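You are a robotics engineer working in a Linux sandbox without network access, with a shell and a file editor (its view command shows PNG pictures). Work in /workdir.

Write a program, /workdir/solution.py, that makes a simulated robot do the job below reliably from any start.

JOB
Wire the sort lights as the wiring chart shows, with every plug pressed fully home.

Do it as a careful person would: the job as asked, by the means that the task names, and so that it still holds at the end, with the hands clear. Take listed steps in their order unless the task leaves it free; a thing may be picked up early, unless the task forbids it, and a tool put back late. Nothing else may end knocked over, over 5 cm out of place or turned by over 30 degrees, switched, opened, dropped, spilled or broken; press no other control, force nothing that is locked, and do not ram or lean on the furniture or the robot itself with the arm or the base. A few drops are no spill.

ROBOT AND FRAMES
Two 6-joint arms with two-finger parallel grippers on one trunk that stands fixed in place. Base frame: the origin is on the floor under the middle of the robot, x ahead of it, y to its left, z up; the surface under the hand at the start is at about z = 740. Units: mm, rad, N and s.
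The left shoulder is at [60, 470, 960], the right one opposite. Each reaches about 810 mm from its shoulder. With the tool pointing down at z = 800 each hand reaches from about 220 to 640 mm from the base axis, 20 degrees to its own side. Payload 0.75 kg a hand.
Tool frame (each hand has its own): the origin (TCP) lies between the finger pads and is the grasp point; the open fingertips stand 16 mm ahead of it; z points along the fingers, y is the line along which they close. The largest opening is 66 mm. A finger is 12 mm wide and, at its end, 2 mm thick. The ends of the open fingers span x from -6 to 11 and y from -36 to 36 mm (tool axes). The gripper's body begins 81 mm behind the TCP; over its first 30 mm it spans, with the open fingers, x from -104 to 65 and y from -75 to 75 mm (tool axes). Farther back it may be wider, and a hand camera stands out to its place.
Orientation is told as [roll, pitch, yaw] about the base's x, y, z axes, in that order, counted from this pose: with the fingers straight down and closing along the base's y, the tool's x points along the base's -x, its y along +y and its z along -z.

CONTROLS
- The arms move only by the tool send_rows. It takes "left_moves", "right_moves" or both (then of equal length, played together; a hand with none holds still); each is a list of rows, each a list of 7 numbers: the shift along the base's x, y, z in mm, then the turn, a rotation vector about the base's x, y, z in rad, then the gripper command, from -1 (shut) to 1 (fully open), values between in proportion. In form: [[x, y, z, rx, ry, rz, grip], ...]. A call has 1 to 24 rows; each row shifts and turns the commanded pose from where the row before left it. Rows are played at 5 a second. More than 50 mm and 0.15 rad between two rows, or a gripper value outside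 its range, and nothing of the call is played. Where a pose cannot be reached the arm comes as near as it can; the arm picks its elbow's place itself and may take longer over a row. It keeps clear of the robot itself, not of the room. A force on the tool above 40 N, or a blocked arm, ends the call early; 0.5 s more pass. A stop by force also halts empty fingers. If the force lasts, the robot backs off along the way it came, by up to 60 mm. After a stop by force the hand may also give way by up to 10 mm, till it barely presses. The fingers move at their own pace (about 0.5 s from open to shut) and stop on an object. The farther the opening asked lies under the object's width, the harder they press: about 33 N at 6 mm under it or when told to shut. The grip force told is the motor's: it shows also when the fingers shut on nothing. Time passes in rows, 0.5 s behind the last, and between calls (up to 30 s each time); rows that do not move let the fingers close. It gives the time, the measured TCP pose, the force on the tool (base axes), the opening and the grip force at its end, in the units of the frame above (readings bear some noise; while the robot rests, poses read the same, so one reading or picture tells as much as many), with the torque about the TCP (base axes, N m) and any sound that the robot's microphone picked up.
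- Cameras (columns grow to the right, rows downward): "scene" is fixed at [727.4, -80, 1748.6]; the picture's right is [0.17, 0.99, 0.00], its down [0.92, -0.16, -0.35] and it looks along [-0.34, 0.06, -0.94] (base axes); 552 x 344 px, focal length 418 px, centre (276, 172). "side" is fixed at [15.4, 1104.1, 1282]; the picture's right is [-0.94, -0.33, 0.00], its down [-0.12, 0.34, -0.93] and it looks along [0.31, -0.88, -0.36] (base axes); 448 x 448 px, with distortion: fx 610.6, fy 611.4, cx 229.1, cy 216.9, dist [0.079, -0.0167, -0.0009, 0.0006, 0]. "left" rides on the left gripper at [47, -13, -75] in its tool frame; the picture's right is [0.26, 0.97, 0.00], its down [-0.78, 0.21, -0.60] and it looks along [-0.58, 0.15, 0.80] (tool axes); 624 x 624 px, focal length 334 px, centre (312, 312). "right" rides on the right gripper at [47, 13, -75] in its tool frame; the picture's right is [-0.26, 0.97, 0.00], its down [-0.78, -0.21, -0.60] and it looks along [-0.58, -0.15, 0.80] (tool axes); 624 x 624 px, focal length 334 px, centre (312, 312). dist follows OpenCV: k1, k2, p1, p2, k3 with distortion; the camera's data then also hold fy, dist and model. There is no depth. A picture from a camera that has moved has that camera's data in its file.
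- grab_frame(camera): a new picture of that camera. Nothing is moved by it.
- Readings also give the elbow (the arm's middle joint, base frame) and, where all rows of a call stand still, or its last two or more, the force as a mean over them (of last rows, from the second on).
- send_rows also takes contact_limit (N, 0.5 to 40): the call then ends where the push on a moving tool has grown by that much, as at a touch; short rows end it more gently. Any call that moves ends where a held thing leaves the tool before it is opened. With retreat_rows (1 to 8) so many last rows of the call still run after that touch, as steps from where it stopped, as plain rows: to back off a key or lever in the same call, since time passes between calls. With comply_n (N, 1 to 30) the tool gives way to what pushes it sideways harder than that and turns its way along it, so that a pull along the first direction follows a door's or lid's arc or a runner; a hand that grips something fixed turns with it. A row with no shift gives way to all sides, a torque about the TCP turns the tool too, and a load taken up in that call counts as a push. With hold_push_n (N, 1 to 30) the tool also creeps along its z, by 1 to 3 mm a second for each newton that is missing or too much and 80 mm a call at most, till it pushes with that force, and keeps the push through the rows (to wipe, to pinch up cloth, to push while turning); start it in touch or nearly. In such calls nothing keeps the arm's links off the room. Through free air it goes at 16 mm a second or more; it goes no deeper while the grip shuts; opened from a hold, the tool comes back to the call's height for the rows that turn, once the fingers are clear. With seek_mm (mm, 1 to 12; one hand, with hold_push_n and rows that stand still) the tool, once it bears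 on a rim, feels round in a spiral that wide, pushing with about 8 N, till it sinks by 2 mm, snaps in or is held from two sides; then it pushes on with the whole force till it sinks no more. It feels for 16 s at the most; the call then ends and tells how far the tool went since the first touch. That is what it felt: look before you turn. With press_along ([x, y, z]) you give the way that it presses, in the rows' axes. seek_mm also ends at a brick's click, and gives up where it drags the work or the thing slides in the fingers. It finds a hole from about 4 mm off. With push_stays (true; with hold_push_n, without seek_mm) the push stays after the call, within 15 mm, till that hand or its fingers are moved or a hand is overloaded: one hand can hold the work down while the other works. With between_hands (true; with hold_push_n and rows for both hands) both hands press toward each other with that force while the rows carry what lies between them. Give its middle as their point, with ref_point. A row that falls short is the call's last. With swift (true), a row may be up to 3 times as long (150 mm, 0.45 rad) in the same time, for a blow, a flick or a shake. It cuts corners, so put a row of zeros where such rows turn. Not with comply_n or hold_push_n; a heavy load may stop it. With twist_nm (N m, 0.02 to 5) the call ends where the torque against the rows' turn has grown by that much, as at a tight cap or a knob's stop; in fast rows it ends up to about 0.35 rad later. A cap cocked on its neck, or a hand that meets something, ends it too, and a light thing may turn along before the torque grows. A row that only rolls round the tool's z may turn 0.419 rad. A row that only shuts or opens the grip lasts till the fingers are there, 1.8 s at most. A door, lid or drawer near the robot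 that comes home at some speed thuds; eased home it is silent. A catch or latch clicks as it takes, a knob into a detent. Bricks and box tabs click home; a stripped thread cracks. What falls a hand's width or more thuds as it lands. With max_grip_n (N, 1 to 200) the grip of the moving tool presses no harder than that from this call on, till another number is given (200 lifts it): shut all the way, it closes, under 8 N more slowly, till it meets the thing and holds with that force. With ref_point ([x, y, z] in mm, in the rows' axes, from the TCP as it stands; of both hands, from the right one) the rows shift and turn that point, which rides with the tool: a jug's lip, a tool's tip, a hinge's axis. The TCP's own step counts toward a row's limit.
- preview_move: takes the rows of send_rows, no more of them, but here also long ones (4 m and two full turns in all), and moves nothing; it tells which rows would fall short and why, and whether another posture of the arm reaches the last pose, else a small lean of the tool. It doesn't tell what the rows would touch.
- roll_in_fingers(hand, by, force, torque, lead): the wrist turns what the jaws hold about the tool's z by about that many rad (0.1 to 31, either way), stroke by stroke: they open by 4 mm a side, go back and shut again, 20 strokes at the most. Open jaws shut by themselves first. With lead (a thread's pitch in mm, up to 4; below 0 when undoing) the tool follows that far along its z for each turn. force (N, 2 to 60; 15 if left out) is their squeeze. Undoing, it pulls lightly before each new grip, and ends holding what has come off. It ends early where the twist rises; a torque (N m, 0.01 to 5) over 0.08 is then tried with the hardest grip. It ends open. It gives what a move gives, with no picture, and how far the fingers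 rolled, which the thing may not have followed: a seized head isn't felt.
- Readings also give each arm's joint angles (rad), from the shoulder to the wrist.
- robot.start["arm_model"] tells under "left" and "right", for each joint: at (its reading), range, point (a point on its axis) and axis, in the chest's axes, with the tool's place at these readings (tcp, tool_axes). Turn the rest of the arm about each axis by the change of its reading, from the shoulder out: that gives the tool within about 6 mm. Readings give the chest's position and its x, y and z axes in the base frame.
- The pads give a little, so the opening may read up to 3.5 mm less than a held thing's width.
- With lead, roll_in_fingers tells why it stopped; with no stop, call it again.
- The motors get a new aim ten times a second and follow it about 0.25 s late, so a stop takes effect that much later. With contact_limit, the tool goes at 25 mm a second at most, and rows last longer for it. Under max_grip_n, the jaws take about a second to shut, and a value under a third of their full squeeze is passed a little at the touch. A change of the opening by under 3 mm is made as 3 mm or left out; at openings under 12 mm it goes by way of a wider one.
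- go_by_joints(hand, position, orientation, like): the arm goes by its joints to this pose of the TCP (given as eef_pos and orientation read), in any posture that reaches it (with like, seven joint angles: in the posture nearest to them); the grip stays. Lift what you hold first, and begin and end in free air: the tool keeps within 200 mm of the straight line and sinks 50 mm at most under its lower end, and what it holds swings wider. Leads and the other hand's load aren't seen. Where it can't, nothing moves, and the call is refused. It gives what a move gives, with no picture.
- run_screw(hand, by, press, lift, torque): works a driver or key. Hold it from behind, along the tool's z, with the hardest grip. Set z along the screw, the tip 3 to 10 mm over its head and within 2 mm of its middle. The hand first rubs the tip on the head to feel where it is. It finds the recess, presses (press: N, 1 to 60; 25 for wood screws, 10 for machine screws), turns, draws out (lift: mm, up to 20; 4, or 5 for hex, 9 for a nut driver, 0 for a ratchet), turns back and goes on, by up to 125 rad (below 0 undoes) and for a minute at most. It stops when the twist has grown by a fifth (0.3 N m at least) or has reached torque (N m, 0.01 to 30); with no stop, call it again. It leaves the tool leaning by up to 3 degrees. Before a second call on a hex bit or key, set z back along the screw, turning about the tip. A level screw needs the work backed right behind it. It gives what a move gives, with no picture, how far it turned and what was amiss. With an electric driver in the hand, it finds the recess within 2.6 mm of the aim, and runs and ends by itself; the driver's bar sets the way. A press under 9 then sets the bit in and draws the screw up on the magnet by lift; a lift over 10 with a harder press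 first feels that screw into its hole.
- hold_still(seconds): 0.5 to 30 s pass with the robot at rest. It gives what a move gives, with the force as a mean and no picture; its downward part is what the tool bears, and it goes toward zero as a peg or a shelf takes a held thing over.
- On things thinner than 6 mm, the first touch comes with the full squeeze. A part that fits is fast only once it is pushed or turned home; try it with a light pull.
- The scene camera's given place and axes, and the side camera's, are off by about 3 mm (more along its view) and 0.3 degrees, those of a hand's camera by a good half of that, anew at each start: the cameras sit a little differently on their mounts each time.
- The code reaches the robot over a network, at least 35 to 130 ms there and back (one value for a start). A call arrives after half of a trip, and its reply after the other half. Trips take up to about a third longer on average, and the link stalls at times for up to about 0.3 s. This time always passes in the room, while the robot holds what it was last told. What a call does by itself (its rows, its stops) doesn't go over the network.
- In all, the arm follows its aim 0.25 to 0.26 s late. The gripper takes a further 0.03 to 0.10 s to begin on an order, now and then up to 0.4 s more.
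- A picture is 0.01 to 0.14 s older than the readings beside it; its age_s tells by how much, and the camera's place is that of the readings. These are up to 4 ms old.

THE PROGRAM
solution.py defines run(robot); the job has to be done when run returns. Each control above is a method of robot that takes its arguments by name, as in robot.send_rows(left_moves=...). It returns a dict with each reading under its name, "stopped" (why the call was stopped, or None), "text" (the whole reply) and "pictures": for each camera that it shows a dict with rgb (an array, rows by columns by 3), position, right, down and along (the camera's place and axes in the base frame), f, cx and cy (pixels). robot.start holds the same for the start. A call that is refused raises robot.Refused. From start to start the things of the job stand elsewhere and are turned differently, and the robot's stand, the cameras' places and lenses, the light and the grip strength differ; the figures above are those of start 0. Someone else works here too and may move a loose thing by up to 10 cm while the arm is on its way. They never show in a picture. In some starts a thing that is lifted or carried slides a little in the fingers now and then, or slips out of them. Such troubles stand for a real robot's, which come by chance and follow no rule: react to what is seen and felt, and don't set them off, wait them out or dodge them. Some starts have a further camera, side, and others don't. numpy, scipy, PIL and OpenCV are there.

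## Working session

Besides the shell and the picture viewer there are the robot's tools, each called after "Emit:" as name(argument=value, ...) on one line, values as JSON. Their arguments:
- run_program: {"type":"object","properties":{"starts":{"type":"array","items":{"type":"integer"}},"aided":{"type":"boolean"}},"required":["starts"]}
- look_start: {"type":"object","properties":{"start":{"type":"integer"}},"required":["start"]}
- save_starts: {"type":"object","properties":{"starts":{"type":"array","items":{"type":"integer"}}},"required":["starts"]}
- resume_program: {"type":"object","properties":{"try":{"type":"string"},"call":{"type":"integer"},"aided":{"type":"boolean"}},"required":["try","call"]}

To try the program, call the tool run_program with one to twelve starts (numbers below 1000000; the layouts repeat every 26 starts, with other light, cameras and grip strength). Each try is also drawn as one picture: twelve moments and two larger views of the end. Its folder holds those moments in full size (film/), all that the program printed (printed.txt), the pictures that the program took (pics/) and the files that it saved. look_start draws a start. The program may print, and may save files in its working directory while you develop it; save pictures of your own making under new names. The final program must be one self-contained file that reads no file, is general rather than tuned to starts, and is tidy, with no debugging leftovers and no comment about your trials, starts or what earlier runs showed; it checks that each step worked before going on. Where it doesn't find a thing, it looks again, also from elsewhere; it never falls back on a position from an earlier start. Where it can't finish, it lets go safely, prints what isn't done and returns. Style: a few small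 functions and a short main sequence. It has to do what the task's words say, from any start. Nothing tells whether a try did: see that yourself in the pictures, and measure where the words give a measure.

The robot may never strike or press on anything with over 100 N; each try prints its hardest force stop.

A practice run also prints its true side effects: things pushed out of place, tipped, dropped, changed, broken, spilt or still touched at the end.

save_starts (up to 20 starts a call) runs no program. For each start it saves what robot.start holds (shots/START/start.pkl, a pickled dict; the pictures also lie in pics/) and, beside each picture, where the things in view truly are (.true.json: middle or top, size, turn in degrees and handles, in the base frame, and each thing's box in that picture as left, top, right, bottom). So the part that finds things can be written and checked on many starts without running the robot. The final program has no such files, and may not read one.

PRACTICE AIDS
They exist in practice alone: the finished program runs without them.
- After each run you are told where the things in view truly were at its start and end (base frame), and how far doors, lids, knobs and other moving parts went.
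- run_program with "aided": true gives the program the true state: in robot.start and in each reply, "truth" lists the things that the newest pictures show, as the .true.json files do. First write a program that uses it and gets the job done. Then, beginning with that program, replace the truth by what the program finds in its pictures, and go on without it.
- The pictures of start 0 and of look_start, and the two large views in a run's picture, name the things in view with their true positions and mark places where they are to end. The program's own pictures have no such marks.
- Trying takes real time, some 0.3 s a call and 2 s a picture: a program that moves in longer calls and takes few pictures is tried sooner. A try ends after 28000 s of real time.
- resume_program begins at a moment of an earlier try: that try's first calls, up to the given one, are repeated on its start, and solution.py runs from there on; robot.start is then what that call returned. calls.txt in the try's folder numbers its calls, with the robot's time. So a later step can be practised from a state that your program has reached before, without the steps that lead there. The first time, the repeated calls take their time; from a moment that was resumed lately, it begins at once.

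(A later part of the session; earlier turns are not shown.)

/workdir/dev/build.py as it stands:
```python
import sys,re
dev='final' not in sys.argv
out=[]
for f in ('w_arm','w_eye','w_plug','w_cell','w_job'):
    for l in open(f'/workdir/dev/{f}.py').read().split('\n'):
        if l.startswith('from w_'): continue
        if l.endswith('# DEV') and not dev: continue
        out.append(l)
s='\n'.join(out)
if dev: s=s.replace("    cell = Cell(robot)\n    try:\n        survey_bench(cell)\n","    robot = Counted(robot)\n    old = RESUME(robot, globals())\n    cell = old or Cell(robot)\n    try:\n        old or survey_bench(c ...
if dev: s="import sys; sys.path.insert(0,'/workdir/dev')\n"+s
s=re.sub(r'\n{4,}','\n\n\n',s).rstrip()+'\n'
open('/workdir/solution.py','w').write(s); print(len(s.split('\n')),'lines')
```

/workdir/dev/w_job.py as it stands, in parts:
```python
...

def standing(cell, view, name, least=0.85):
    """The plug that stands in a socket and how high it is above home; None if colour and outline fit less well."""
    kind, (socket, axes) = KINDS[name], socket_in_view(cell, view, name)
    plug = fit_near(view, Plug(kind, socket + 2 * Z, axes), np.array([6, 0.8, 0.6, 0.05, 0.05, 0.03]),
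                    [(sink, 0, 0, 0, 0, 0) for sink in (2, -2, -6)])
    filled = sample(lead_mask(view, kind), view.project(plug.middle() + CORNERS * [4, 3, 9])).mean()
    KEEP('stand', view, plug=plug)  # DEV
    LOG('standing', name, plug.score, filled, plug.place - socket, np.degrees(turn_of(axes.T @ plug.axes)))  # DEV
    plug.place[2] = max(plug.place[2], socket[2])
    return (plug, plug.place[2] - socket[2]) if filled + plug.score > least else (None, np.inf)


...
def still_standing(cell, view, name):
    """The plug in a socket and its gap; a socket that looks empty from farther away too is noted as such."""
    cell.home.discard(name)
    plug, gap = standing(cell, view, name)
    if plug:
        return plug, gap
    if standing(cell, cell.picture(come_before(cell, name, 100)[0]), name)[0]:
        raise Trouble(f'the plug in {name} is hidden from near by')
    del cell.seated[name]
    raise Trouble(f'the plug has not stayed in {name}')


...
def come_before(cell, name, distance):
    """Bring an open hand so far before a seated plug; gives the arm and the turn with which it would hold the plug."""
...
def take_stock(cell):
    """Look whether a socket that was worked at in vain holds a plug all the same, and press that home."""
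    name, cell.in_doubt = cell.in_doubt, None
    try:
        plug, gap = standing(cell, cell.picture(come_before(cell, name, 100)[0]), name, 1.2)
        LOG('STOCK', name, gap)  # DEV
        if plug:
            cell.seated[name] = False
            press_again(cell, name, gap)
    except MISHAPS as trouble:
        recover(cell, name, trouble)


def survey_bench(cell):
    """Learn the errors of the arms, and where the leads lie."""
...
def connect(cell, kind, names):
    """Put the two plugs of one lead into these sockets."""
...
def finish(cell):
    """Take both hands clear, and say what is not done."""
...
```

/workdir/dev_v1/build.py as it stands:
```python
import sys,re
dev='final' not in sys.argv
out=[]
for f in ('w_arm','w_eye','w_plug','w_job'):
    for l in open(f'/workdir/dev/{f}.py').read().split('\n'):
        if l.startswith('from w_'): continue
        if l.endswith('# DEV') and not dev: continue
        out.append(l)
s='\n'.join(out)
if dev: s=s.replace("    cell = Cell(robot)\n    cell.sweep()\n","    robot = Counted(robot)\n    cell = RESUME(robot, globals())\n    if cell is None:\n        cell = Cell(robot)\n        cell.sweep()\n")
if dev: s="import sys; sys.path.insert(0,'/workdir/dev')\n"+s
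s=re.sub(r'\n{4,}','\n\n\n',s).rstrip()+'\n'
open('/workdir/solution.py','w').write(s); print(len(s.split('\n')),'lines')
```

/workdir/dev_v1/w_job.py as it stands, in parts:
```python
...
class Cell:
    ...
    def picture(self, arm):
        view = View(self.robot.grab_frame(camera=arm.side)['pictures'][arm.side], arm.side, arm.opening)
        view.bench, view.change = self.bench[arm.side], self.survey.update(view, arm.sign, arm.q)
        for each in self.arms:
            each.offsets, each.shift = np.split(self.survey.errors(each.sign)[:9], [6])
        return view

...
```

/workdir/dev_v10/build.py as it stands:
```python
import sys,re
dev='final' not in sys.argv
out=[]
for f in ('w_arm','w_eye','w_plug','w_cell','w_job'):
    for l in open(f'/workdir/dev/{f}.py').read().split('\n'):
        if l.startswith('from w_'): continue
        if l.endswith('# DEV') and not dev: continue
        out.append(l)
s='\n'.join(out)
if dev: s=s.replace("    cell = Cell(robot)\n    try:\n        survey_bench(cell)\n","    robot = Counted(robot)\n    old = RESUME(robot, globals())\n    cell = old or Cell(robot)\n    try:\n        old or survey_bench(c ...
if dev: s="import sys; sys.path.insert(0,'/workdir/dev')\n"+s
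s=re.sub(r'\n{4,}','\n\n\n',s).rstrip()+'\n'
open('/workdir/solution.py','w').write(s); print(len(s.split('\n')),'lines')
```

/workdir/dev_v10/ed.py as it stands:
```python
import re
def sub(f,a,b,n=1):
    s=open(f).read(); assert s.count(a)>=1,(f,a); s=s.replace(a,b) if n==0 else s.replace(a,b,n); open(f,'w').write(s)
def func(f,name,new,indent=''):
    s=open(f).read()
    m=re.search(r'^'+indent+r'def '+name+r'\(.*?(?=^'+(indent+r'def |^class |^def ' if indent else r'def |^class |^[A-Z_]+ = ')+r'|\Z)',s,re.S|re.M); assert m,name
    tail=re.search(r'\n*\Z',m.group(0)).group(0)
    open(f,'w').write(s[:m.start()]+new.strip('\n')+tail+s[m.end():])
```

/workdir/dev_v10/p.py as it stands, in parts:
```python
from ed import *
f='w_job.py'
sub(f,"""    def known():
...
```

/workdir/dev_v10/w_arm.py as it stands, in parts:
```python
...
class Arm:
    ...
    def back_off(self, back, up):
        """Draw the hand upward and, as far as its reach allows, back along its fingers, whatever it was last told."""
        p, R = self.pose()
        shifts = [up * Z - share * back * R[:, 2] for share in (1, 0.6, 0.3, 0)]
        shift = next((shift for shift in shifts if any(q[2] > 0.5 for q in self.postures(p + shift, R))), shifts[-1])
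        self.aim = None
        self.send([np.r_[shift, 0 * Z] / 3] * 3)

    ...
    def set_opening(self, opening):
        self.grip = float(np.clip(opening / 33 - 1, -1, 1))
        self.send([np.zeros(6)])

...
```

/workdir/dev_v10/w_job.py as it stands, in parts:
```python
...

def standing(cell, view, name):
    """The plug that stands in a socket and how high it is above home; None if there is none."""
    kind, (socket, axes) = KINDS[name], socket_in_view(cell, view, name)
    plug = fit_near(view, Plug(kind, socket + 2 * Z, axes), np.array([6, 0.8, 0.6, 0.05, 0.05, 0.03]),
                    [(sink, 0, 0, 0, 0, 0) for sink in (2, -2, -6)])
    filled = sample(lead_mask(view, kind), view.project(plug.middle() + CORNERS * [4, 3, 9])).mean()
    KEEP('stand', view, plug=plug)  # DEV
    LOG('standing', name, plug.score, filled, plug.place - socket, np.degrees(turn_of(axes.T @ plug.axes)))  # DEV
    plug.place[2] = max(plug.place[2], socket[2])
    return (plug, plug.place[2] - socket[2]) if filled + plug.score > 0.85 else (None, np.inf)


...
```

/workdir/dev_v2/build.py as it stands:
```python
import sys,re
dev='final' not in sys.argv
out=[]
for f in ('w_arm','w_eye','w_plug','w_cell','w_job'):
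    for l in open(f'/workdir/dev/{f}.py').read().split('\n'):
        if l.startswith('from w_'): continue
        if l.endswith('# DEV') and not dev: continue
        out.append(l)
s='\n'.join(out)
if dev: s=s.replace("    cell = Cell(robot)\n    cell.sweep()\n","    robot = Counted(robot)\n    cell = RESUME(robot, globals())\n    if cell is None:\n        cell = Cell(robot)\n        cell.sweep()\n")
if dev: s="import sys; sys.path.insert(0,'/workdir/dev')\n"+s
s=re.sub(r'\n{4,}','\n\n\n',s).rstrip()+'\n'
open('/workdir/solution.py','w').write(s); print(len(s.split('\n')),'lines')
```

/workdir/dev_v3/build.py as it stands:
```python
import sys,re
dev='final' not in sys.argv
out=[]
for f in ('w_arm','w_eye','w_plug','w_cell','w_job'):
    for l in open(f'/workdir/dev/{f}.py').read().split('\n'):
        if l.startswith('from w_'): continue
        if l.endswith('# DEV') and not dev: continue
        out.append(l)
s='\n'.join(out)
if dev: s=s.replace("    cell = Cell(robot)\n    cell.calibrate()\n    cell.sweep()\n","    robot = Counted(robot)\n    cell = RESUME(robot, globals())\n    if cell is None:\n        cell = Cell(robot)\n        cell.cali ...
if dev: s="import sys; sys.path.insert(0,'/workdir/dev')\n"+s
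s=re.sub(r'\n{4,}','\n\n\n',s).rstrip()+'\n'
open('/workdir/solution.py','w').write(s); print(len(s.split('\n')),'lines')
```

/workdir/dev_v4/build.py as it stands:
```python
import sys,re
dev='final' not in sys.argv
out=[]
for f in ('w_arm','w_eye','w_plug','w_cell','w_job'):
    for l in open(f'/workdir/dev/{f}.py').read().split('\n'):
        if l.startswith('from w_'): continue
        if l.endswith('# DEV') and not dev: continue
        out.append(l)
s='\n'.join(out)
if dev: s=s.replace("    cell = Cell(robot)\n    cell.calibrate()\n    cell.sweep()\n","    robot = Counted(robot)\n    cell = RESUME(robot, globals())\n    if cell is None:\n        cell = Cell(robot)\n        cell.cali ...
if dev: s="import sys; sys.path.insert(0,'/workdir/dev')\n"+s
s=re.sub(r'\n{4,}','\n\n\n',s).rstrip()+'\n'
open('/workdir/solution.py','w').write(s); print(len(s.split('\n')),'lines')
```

View /workdir/dev/a.png

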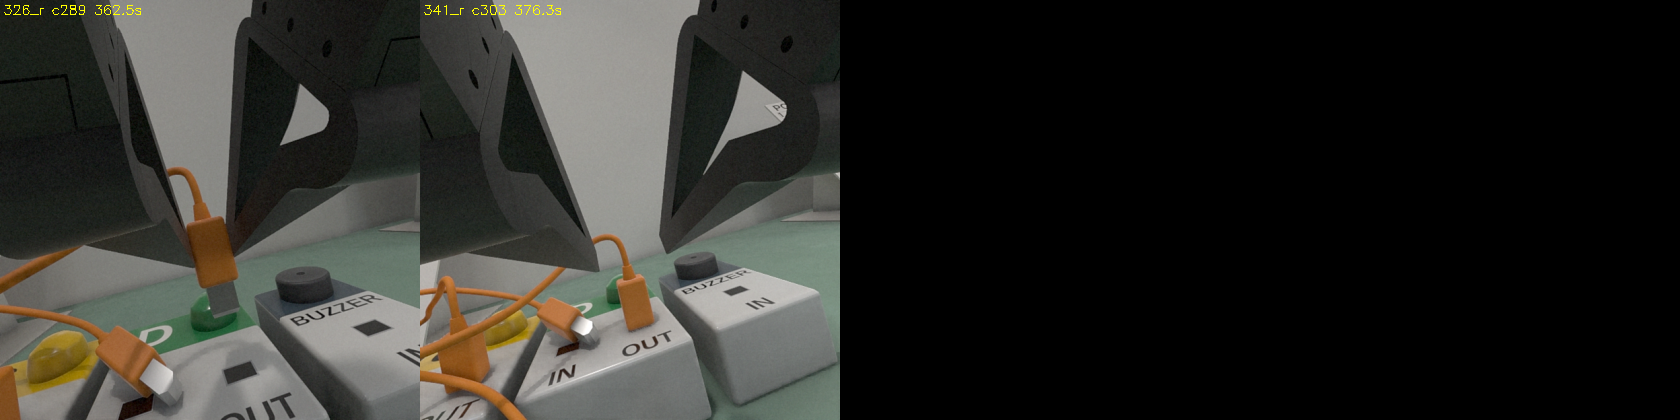

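```bash
cd /workdir/dev && PYTHONPATH=. python3 - <<'E' &&
from ed import *
f='w_job.py'
sub(f,'''def standing(cell, view, name, least=0.85):
    """The plug that stands in a socket and how high it is above home; None if colour and outline fit less well."""''','''def standing(cell, view, name):
    """The plug that stands in a socket and how high it is above home; None if there is none."""''')
sub(f,"if filled + plug.score > least else","if filled + plug.score > 0.85 else")
sub(f,"[0]), name, 1.2)","[0]), name)")
E
cat > after.py <<'E'
for n in ('A IN','A OUT','B IN','B OUT','C IN','C OUT','D IN','D OUT','BUZZER IN'):
    cell.seated[n]=True; cell.home.add(n)
arm=cell.arms[0]
cell.picture(arm); arm.back_off(40,30); cell.picture(arm); arm.set_opening(66); cell.picture(arm); arm.back_off(35,40); cell.picture(arm)
cell.arms[1].set_opening(66)
survey_bench(cell)
for n in ('CONTROLLER OUT','CONTROLLER DATA','CONTROLLER DC','SCANNER DATA','POWER DC'):
    standing(cell, cell.picture(come_before(cell, n, 100)[0]), n)
del cell.seated['A IN']; cell.home.discard('A IN')
connect(cell,'link',['CONTROLLER OUT','A IN'])
finish(cell)
END=True
E
echo "043_start204 794" > resume.txt; cd /workdir; python3 dev/build.py
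```

```text
1871 lines
```

Emit:
resume_program(try="043_start204", call=794)

```text
start 204: the program ran to its end; ended at 1368 s after 331 calls; force stops 0; side effects: none; picture: runs/047_start204/film.png
truly, at the start (base frame, mm): power lead middle [341.0, 214.0, 744.0]; power plug middle [410.0, 293.0, 746.0], turned -55.0 degrees; power plug middle [440.0, 251.0, 746.0], turned -55.0 degrees; scanner lead middle [318.0, 90.0, 743.0]; scanner plug middle [419.0, 64.0, 746.0], turned -119.0 degrees; scanner plug middle [394.0, 18.0, 746.0], turned -119.0 degrees; link lead middle [380.0, 427.0, 743.0]; link plug middle [484.0, 455.0, 747.0], turned -89.0 degrees; link plug middle [485.0, 403.0, 747.0], turned -89.0 degrees; link lead middle [324.0, 170.0, 744.0]; link plug middle [432.0, 173.0, 747.0], turned -102.0 degrees; link plug middle [420.0, 122.0, 747.0], turned -102.0 degrees; link lead middle [370.0, -103.0, 743.0]; link plug middle [472.0, -67.0, 747.0], turned -84.0 degrees; link plug middle [477.0, -119.0, 747.0], turned -84.0 degrees; link lead middle [288.0, -162.0, 743.0]
truly, at the end (base frame, mm): power lead middle [406.0, 173.0, 745.0]; power plug middle [433.0, 264.0, 747.0], turned 175.0 degrees; power plug middle [454.0, 260.0, 747.0], turned 142.0 degrees; scanner lead middle [316.0, 94.0, 743.0]; scanner plug middle [429.0, 108.0, 746.0], turned -92.0 degrees; scanner plug middle [395.0, 18.0, 746.0], turned -118.0 degrees; link lead middle [499.0, 102.0, 786.0]; link plug middle [555.0, 142.0, 794.0], turned -90.0 degrees; link plug middle [555.0, 72.0, 794.0], turned 89.0 degrees; link lead middle [575.0, 42.0, 826.0]; link plug middle [555.0, -26.0, 794.0], turned -90.0 degrees; link plug middle [555.0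, 28.0, 794.0], turned 90.0 degrees; link lead middle [543.0, -46.0, 810.0]; link plug middle [555.0, -69.0, 794.0], turned 90.0 degrees; link plug middle [555.0, -124.0, 794.0], turned 91.0 degrees; link lead middle [598.0, -130.0, 820.0]
CONTROLLER OUT - A IN: the arm has not arrived
CONTROLLER OUT - A IN: the plug sits badly in the fingers
pressing in CONTROLLER OUT: stopped in row 2 (left hand): the held thing left the tool; the commanded pose is now the measured one
Not done: no plug is home in POWER DC, SCANNER DATA, CONTROLLER DC, CONTROLLER DATA.
```

```bash
cd /workdir && grep -E "^(PLAN|near|CANT|picked|held|SEATED|TROUBLE|standing|ANEW|AGAIN|STOCK|LAY|CHECK|DRAW|WORK|CARRY)" runs/047_start204/log.txt | cut -c1-170; cd dev; python3 - <<'E'
import glob,cv2,numpy as np,os
fs=[f for f in sorted(glob.glob('/workdir/runs/047_start204/pics/*.png'),key=lambda f:int(os.path.basename(f).split('_')[0]))]
fs=[f for f in fs if int(os.path.basename(f).split('_')[0])>845]
print(len(fs),[os.path.basename(f) for f in fs[:6]])
fs=fs[:4]+fs[22:]
ims=[]
for f in fs:
    im=cv2.imread(f); im=cv2.resize((255*(im/255)**.7).astype(np.uint8),(250,250),interpolation=cv2.INTER_AREA)[::-1,::-1].copy(); cv2.putText(im,os.path.basename(f),(3,14),0,.45,(0,255,255),1); ims.append(im)
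while len(ims)%7: ims.append(0*ims[0])
cv2.imwrite('a.png',np.vstack([np.hstack(ims[i:i+7]) for i in range(0,len(ims),7)]))
E
```

```text
standing CONTROLLER OUT 0.28 0.00 [-0.09 1.16 0.36] [-0.91 -0.41 -1.39]
standing CONTROLLER DATA 0.30 0.25 [-0.1 0.5 11.7] [-0.51 -0.24 0.72]
standing CONTROLLER DC 0.14 0.00 [-0.03 -0.16 1.29] [0.33 -0.14 -0.18]
standing SCANNER DATA 0.28 0.50 [0.02 -0.14 1.11] [0.43 0.08 -0.30]
standing POWER DC 0.17 0.00 [-0.19 -0.21 1.96] [0.59 -0.64 -1.52]
CHECK 848 step 1005.90
PLAN ['CONTROLLER OUT', 'A IN'] left 56 [344.2 137.5 750.8] [152.8 10.7 89.8] 0.81 0.99 [0.81 0.88 1.27 0.11 1.38 0.27] 11.91
near 0.70 [343.7 137.9 752.7] [152.8 10.0 88.6] was [344.2 137.5 750.8] [152.8 10.7 89.8]
CANT 0 88.63 56
picked 13.00 33.10 [16.0 -1.2 19.9] 56 -0.26 55.71
CARRY A IN 180 [318.7 122.6 740.0] Q
DRAW -0.50 0.60
CHECK 867 hover 1037.70
held 0.49 [0.03 1.80 -0.78] [0.99 0.52 4.27]
TROUBLE holding the arm has not arrived 13.10
LAY DOWN [391.0 373.6 747.0] [-25.0 -0.0 0.0] [-25.0 25.0 147.0]
TROUBLE the arm has not arrived
WORK FREE left
standing A IN 0.60 1.00 [-0.04 0.72 0.12] [0.31 0.56 1.04]
STOCK A IN 0.12
AGAIN A IN
standing A IN 0.50 1.00 [-0.22 0.24 0.43] [0.57 0.95 0.90]
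CHECK 886 back 1076.50
standing A IN 0.50 1.00 [-0.46 -0.04 -0.22] [-0.29 -0.85 0.75]
CHECK 910 back 1100.60
standing A IN 0.57 1.00 [-0.94 -0.52 0.06] [0.94 -1.75 0.30]
CHECK 932 back 1122.40
standing A IN 0.54 1.00 [-0.37 -0.28 -0.24] [-0.52 -0.60 -0.21]
CHECK 954 back 1144.90
standing A IN 0.56 1.00 [-0.57 -0.24 -0.15] [-0.49 -0.98 -0.26]
ANEW A IN
standing A IN 0.57 1.00 [-0.25 -0.40 -0.20] [-0.31 0.25 -0.23]
CARRY A IN 0 [317.6 122.6 740.0] 
DRAW 0 0
CHECK 1003 hover 1209.30
held 0.31 [-3.52 1.50 -1.32] [-0.38 -4.03 -0.11]
standing A IN 0.57 1.00 [0.228 0.063 0.201] [0.24 1.40 0.67]
CHECK 1017 back 1222.20
standing A IN 0.58 1.00 [-0.47 -0.05 -0.09] [0.54 -0.11 -0.32]
SEATED A IN 1237.80
CHECK 1033 step 1237.80
PLAN ['CONTROLLER OUT'] left 56 [329.5 188.2 748.9] [-111.0 -1.6 91.7] 0.76 1.00 [0.48 0.58 2.07 1.03 0.72 0.78] 11.97
near 0.73 [331.8 185.4 750.0] [-110.9 0.9 89.0] was [329.5 188.2 748.9] [-111.0 -1.6 91.7]
CANT 0 88.99 56
picked 13.00 33.40 [16.2 3.8 21.8] 56 -0.20 55.65
CARRY CONTROLLER OUT 180 None Q
CHECK 1054 hover 1268.10
held 0.38 [2.9 10.0 -1.3] [-1.2 -0.5 13.9]
TROUBLE holding the plug sits badly in the fingers 12.80
LAY DOWN [359.0 205.7 747.0] [-145.0 -0.0 0.0] [-145.0 25.0 33.0]
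TROUBLE the plug sits badly in the fingers
standing CONTROLLER OUT 0.37 0.00 [0.23 1.13 0.02] [-0.32 0.13 -0.79]
STOCK CONTROLLER OUT inf
CHECK 1068 step 1296.00
PLAN ['CONTROLLER OUT'] left 56 [359.4 211.4 745.3] [-129.2 2.1 14.2] 0.76 0.11 [0.43 0.66 1.84 0.67 0.92 0.80] 1.36
near 0.72 [360.1 209.0 748.3] [-128.0 1.3 90.2] was [359.4 211.4 745.3] [-129.2 2.1 14.2]
CANT 0 90.20 56
picked 13.00 32.70 [15.3 1.0 24.1] 56 -0.14 56.24
CARRY CONTROLLER OUT 180 None Q
CHECK 1081 hover 1317.20
held 0.55 [7.2 3.8 0.9] [-0.05 -1.44 -3.93]
standing CONTROLLER OUT 0.63 1.00 [-1.13 -0.33 2.11] [0.33 1.17 0.42]
CHECK 1093 back 1327.50
TROUBLE in press stopped in row 2 (left hand): the held thing left the tool; the commanded pose is now the measured one
standing CONTROLLER OUT 0.55 1.00 [-0.61 0.13 1.33] [-0.08 -0.79 0.39]
CHECK 1105 back 1340.30
standing CONTROLLER OUT 0.66 1.00 [-0.71 -0.07 1.61] [0.43 -1.34 0.54]
SEATED CONTROLLER OUT 1357.10
50 ['852_left.png', '854_left.png', '856_left.png', '858_left.png', '862_left.png', '865_left.png']
```

View /workdir/dev/a.png

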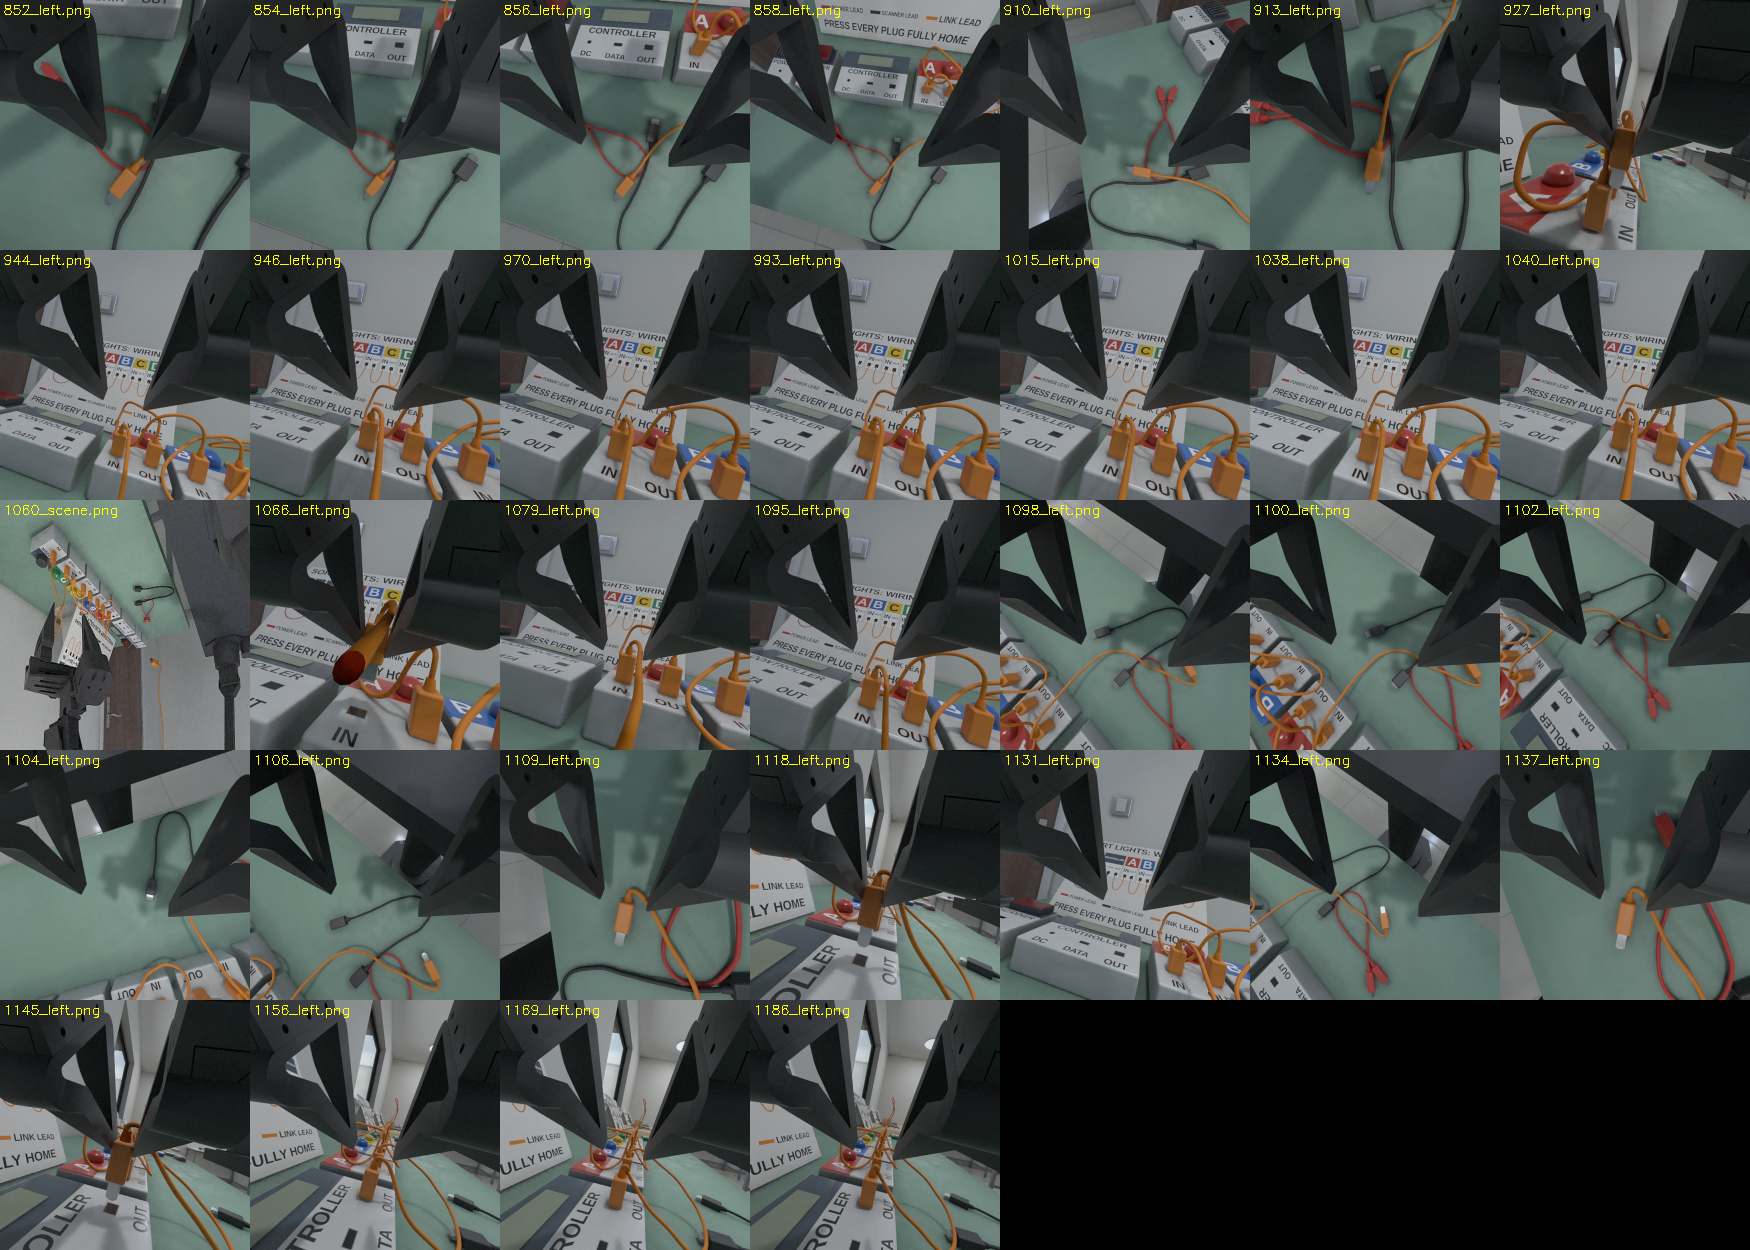

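```bash
cd /workdir && rm dev/after.py && python3 dev/build.py
```

```text
1871 lines
```

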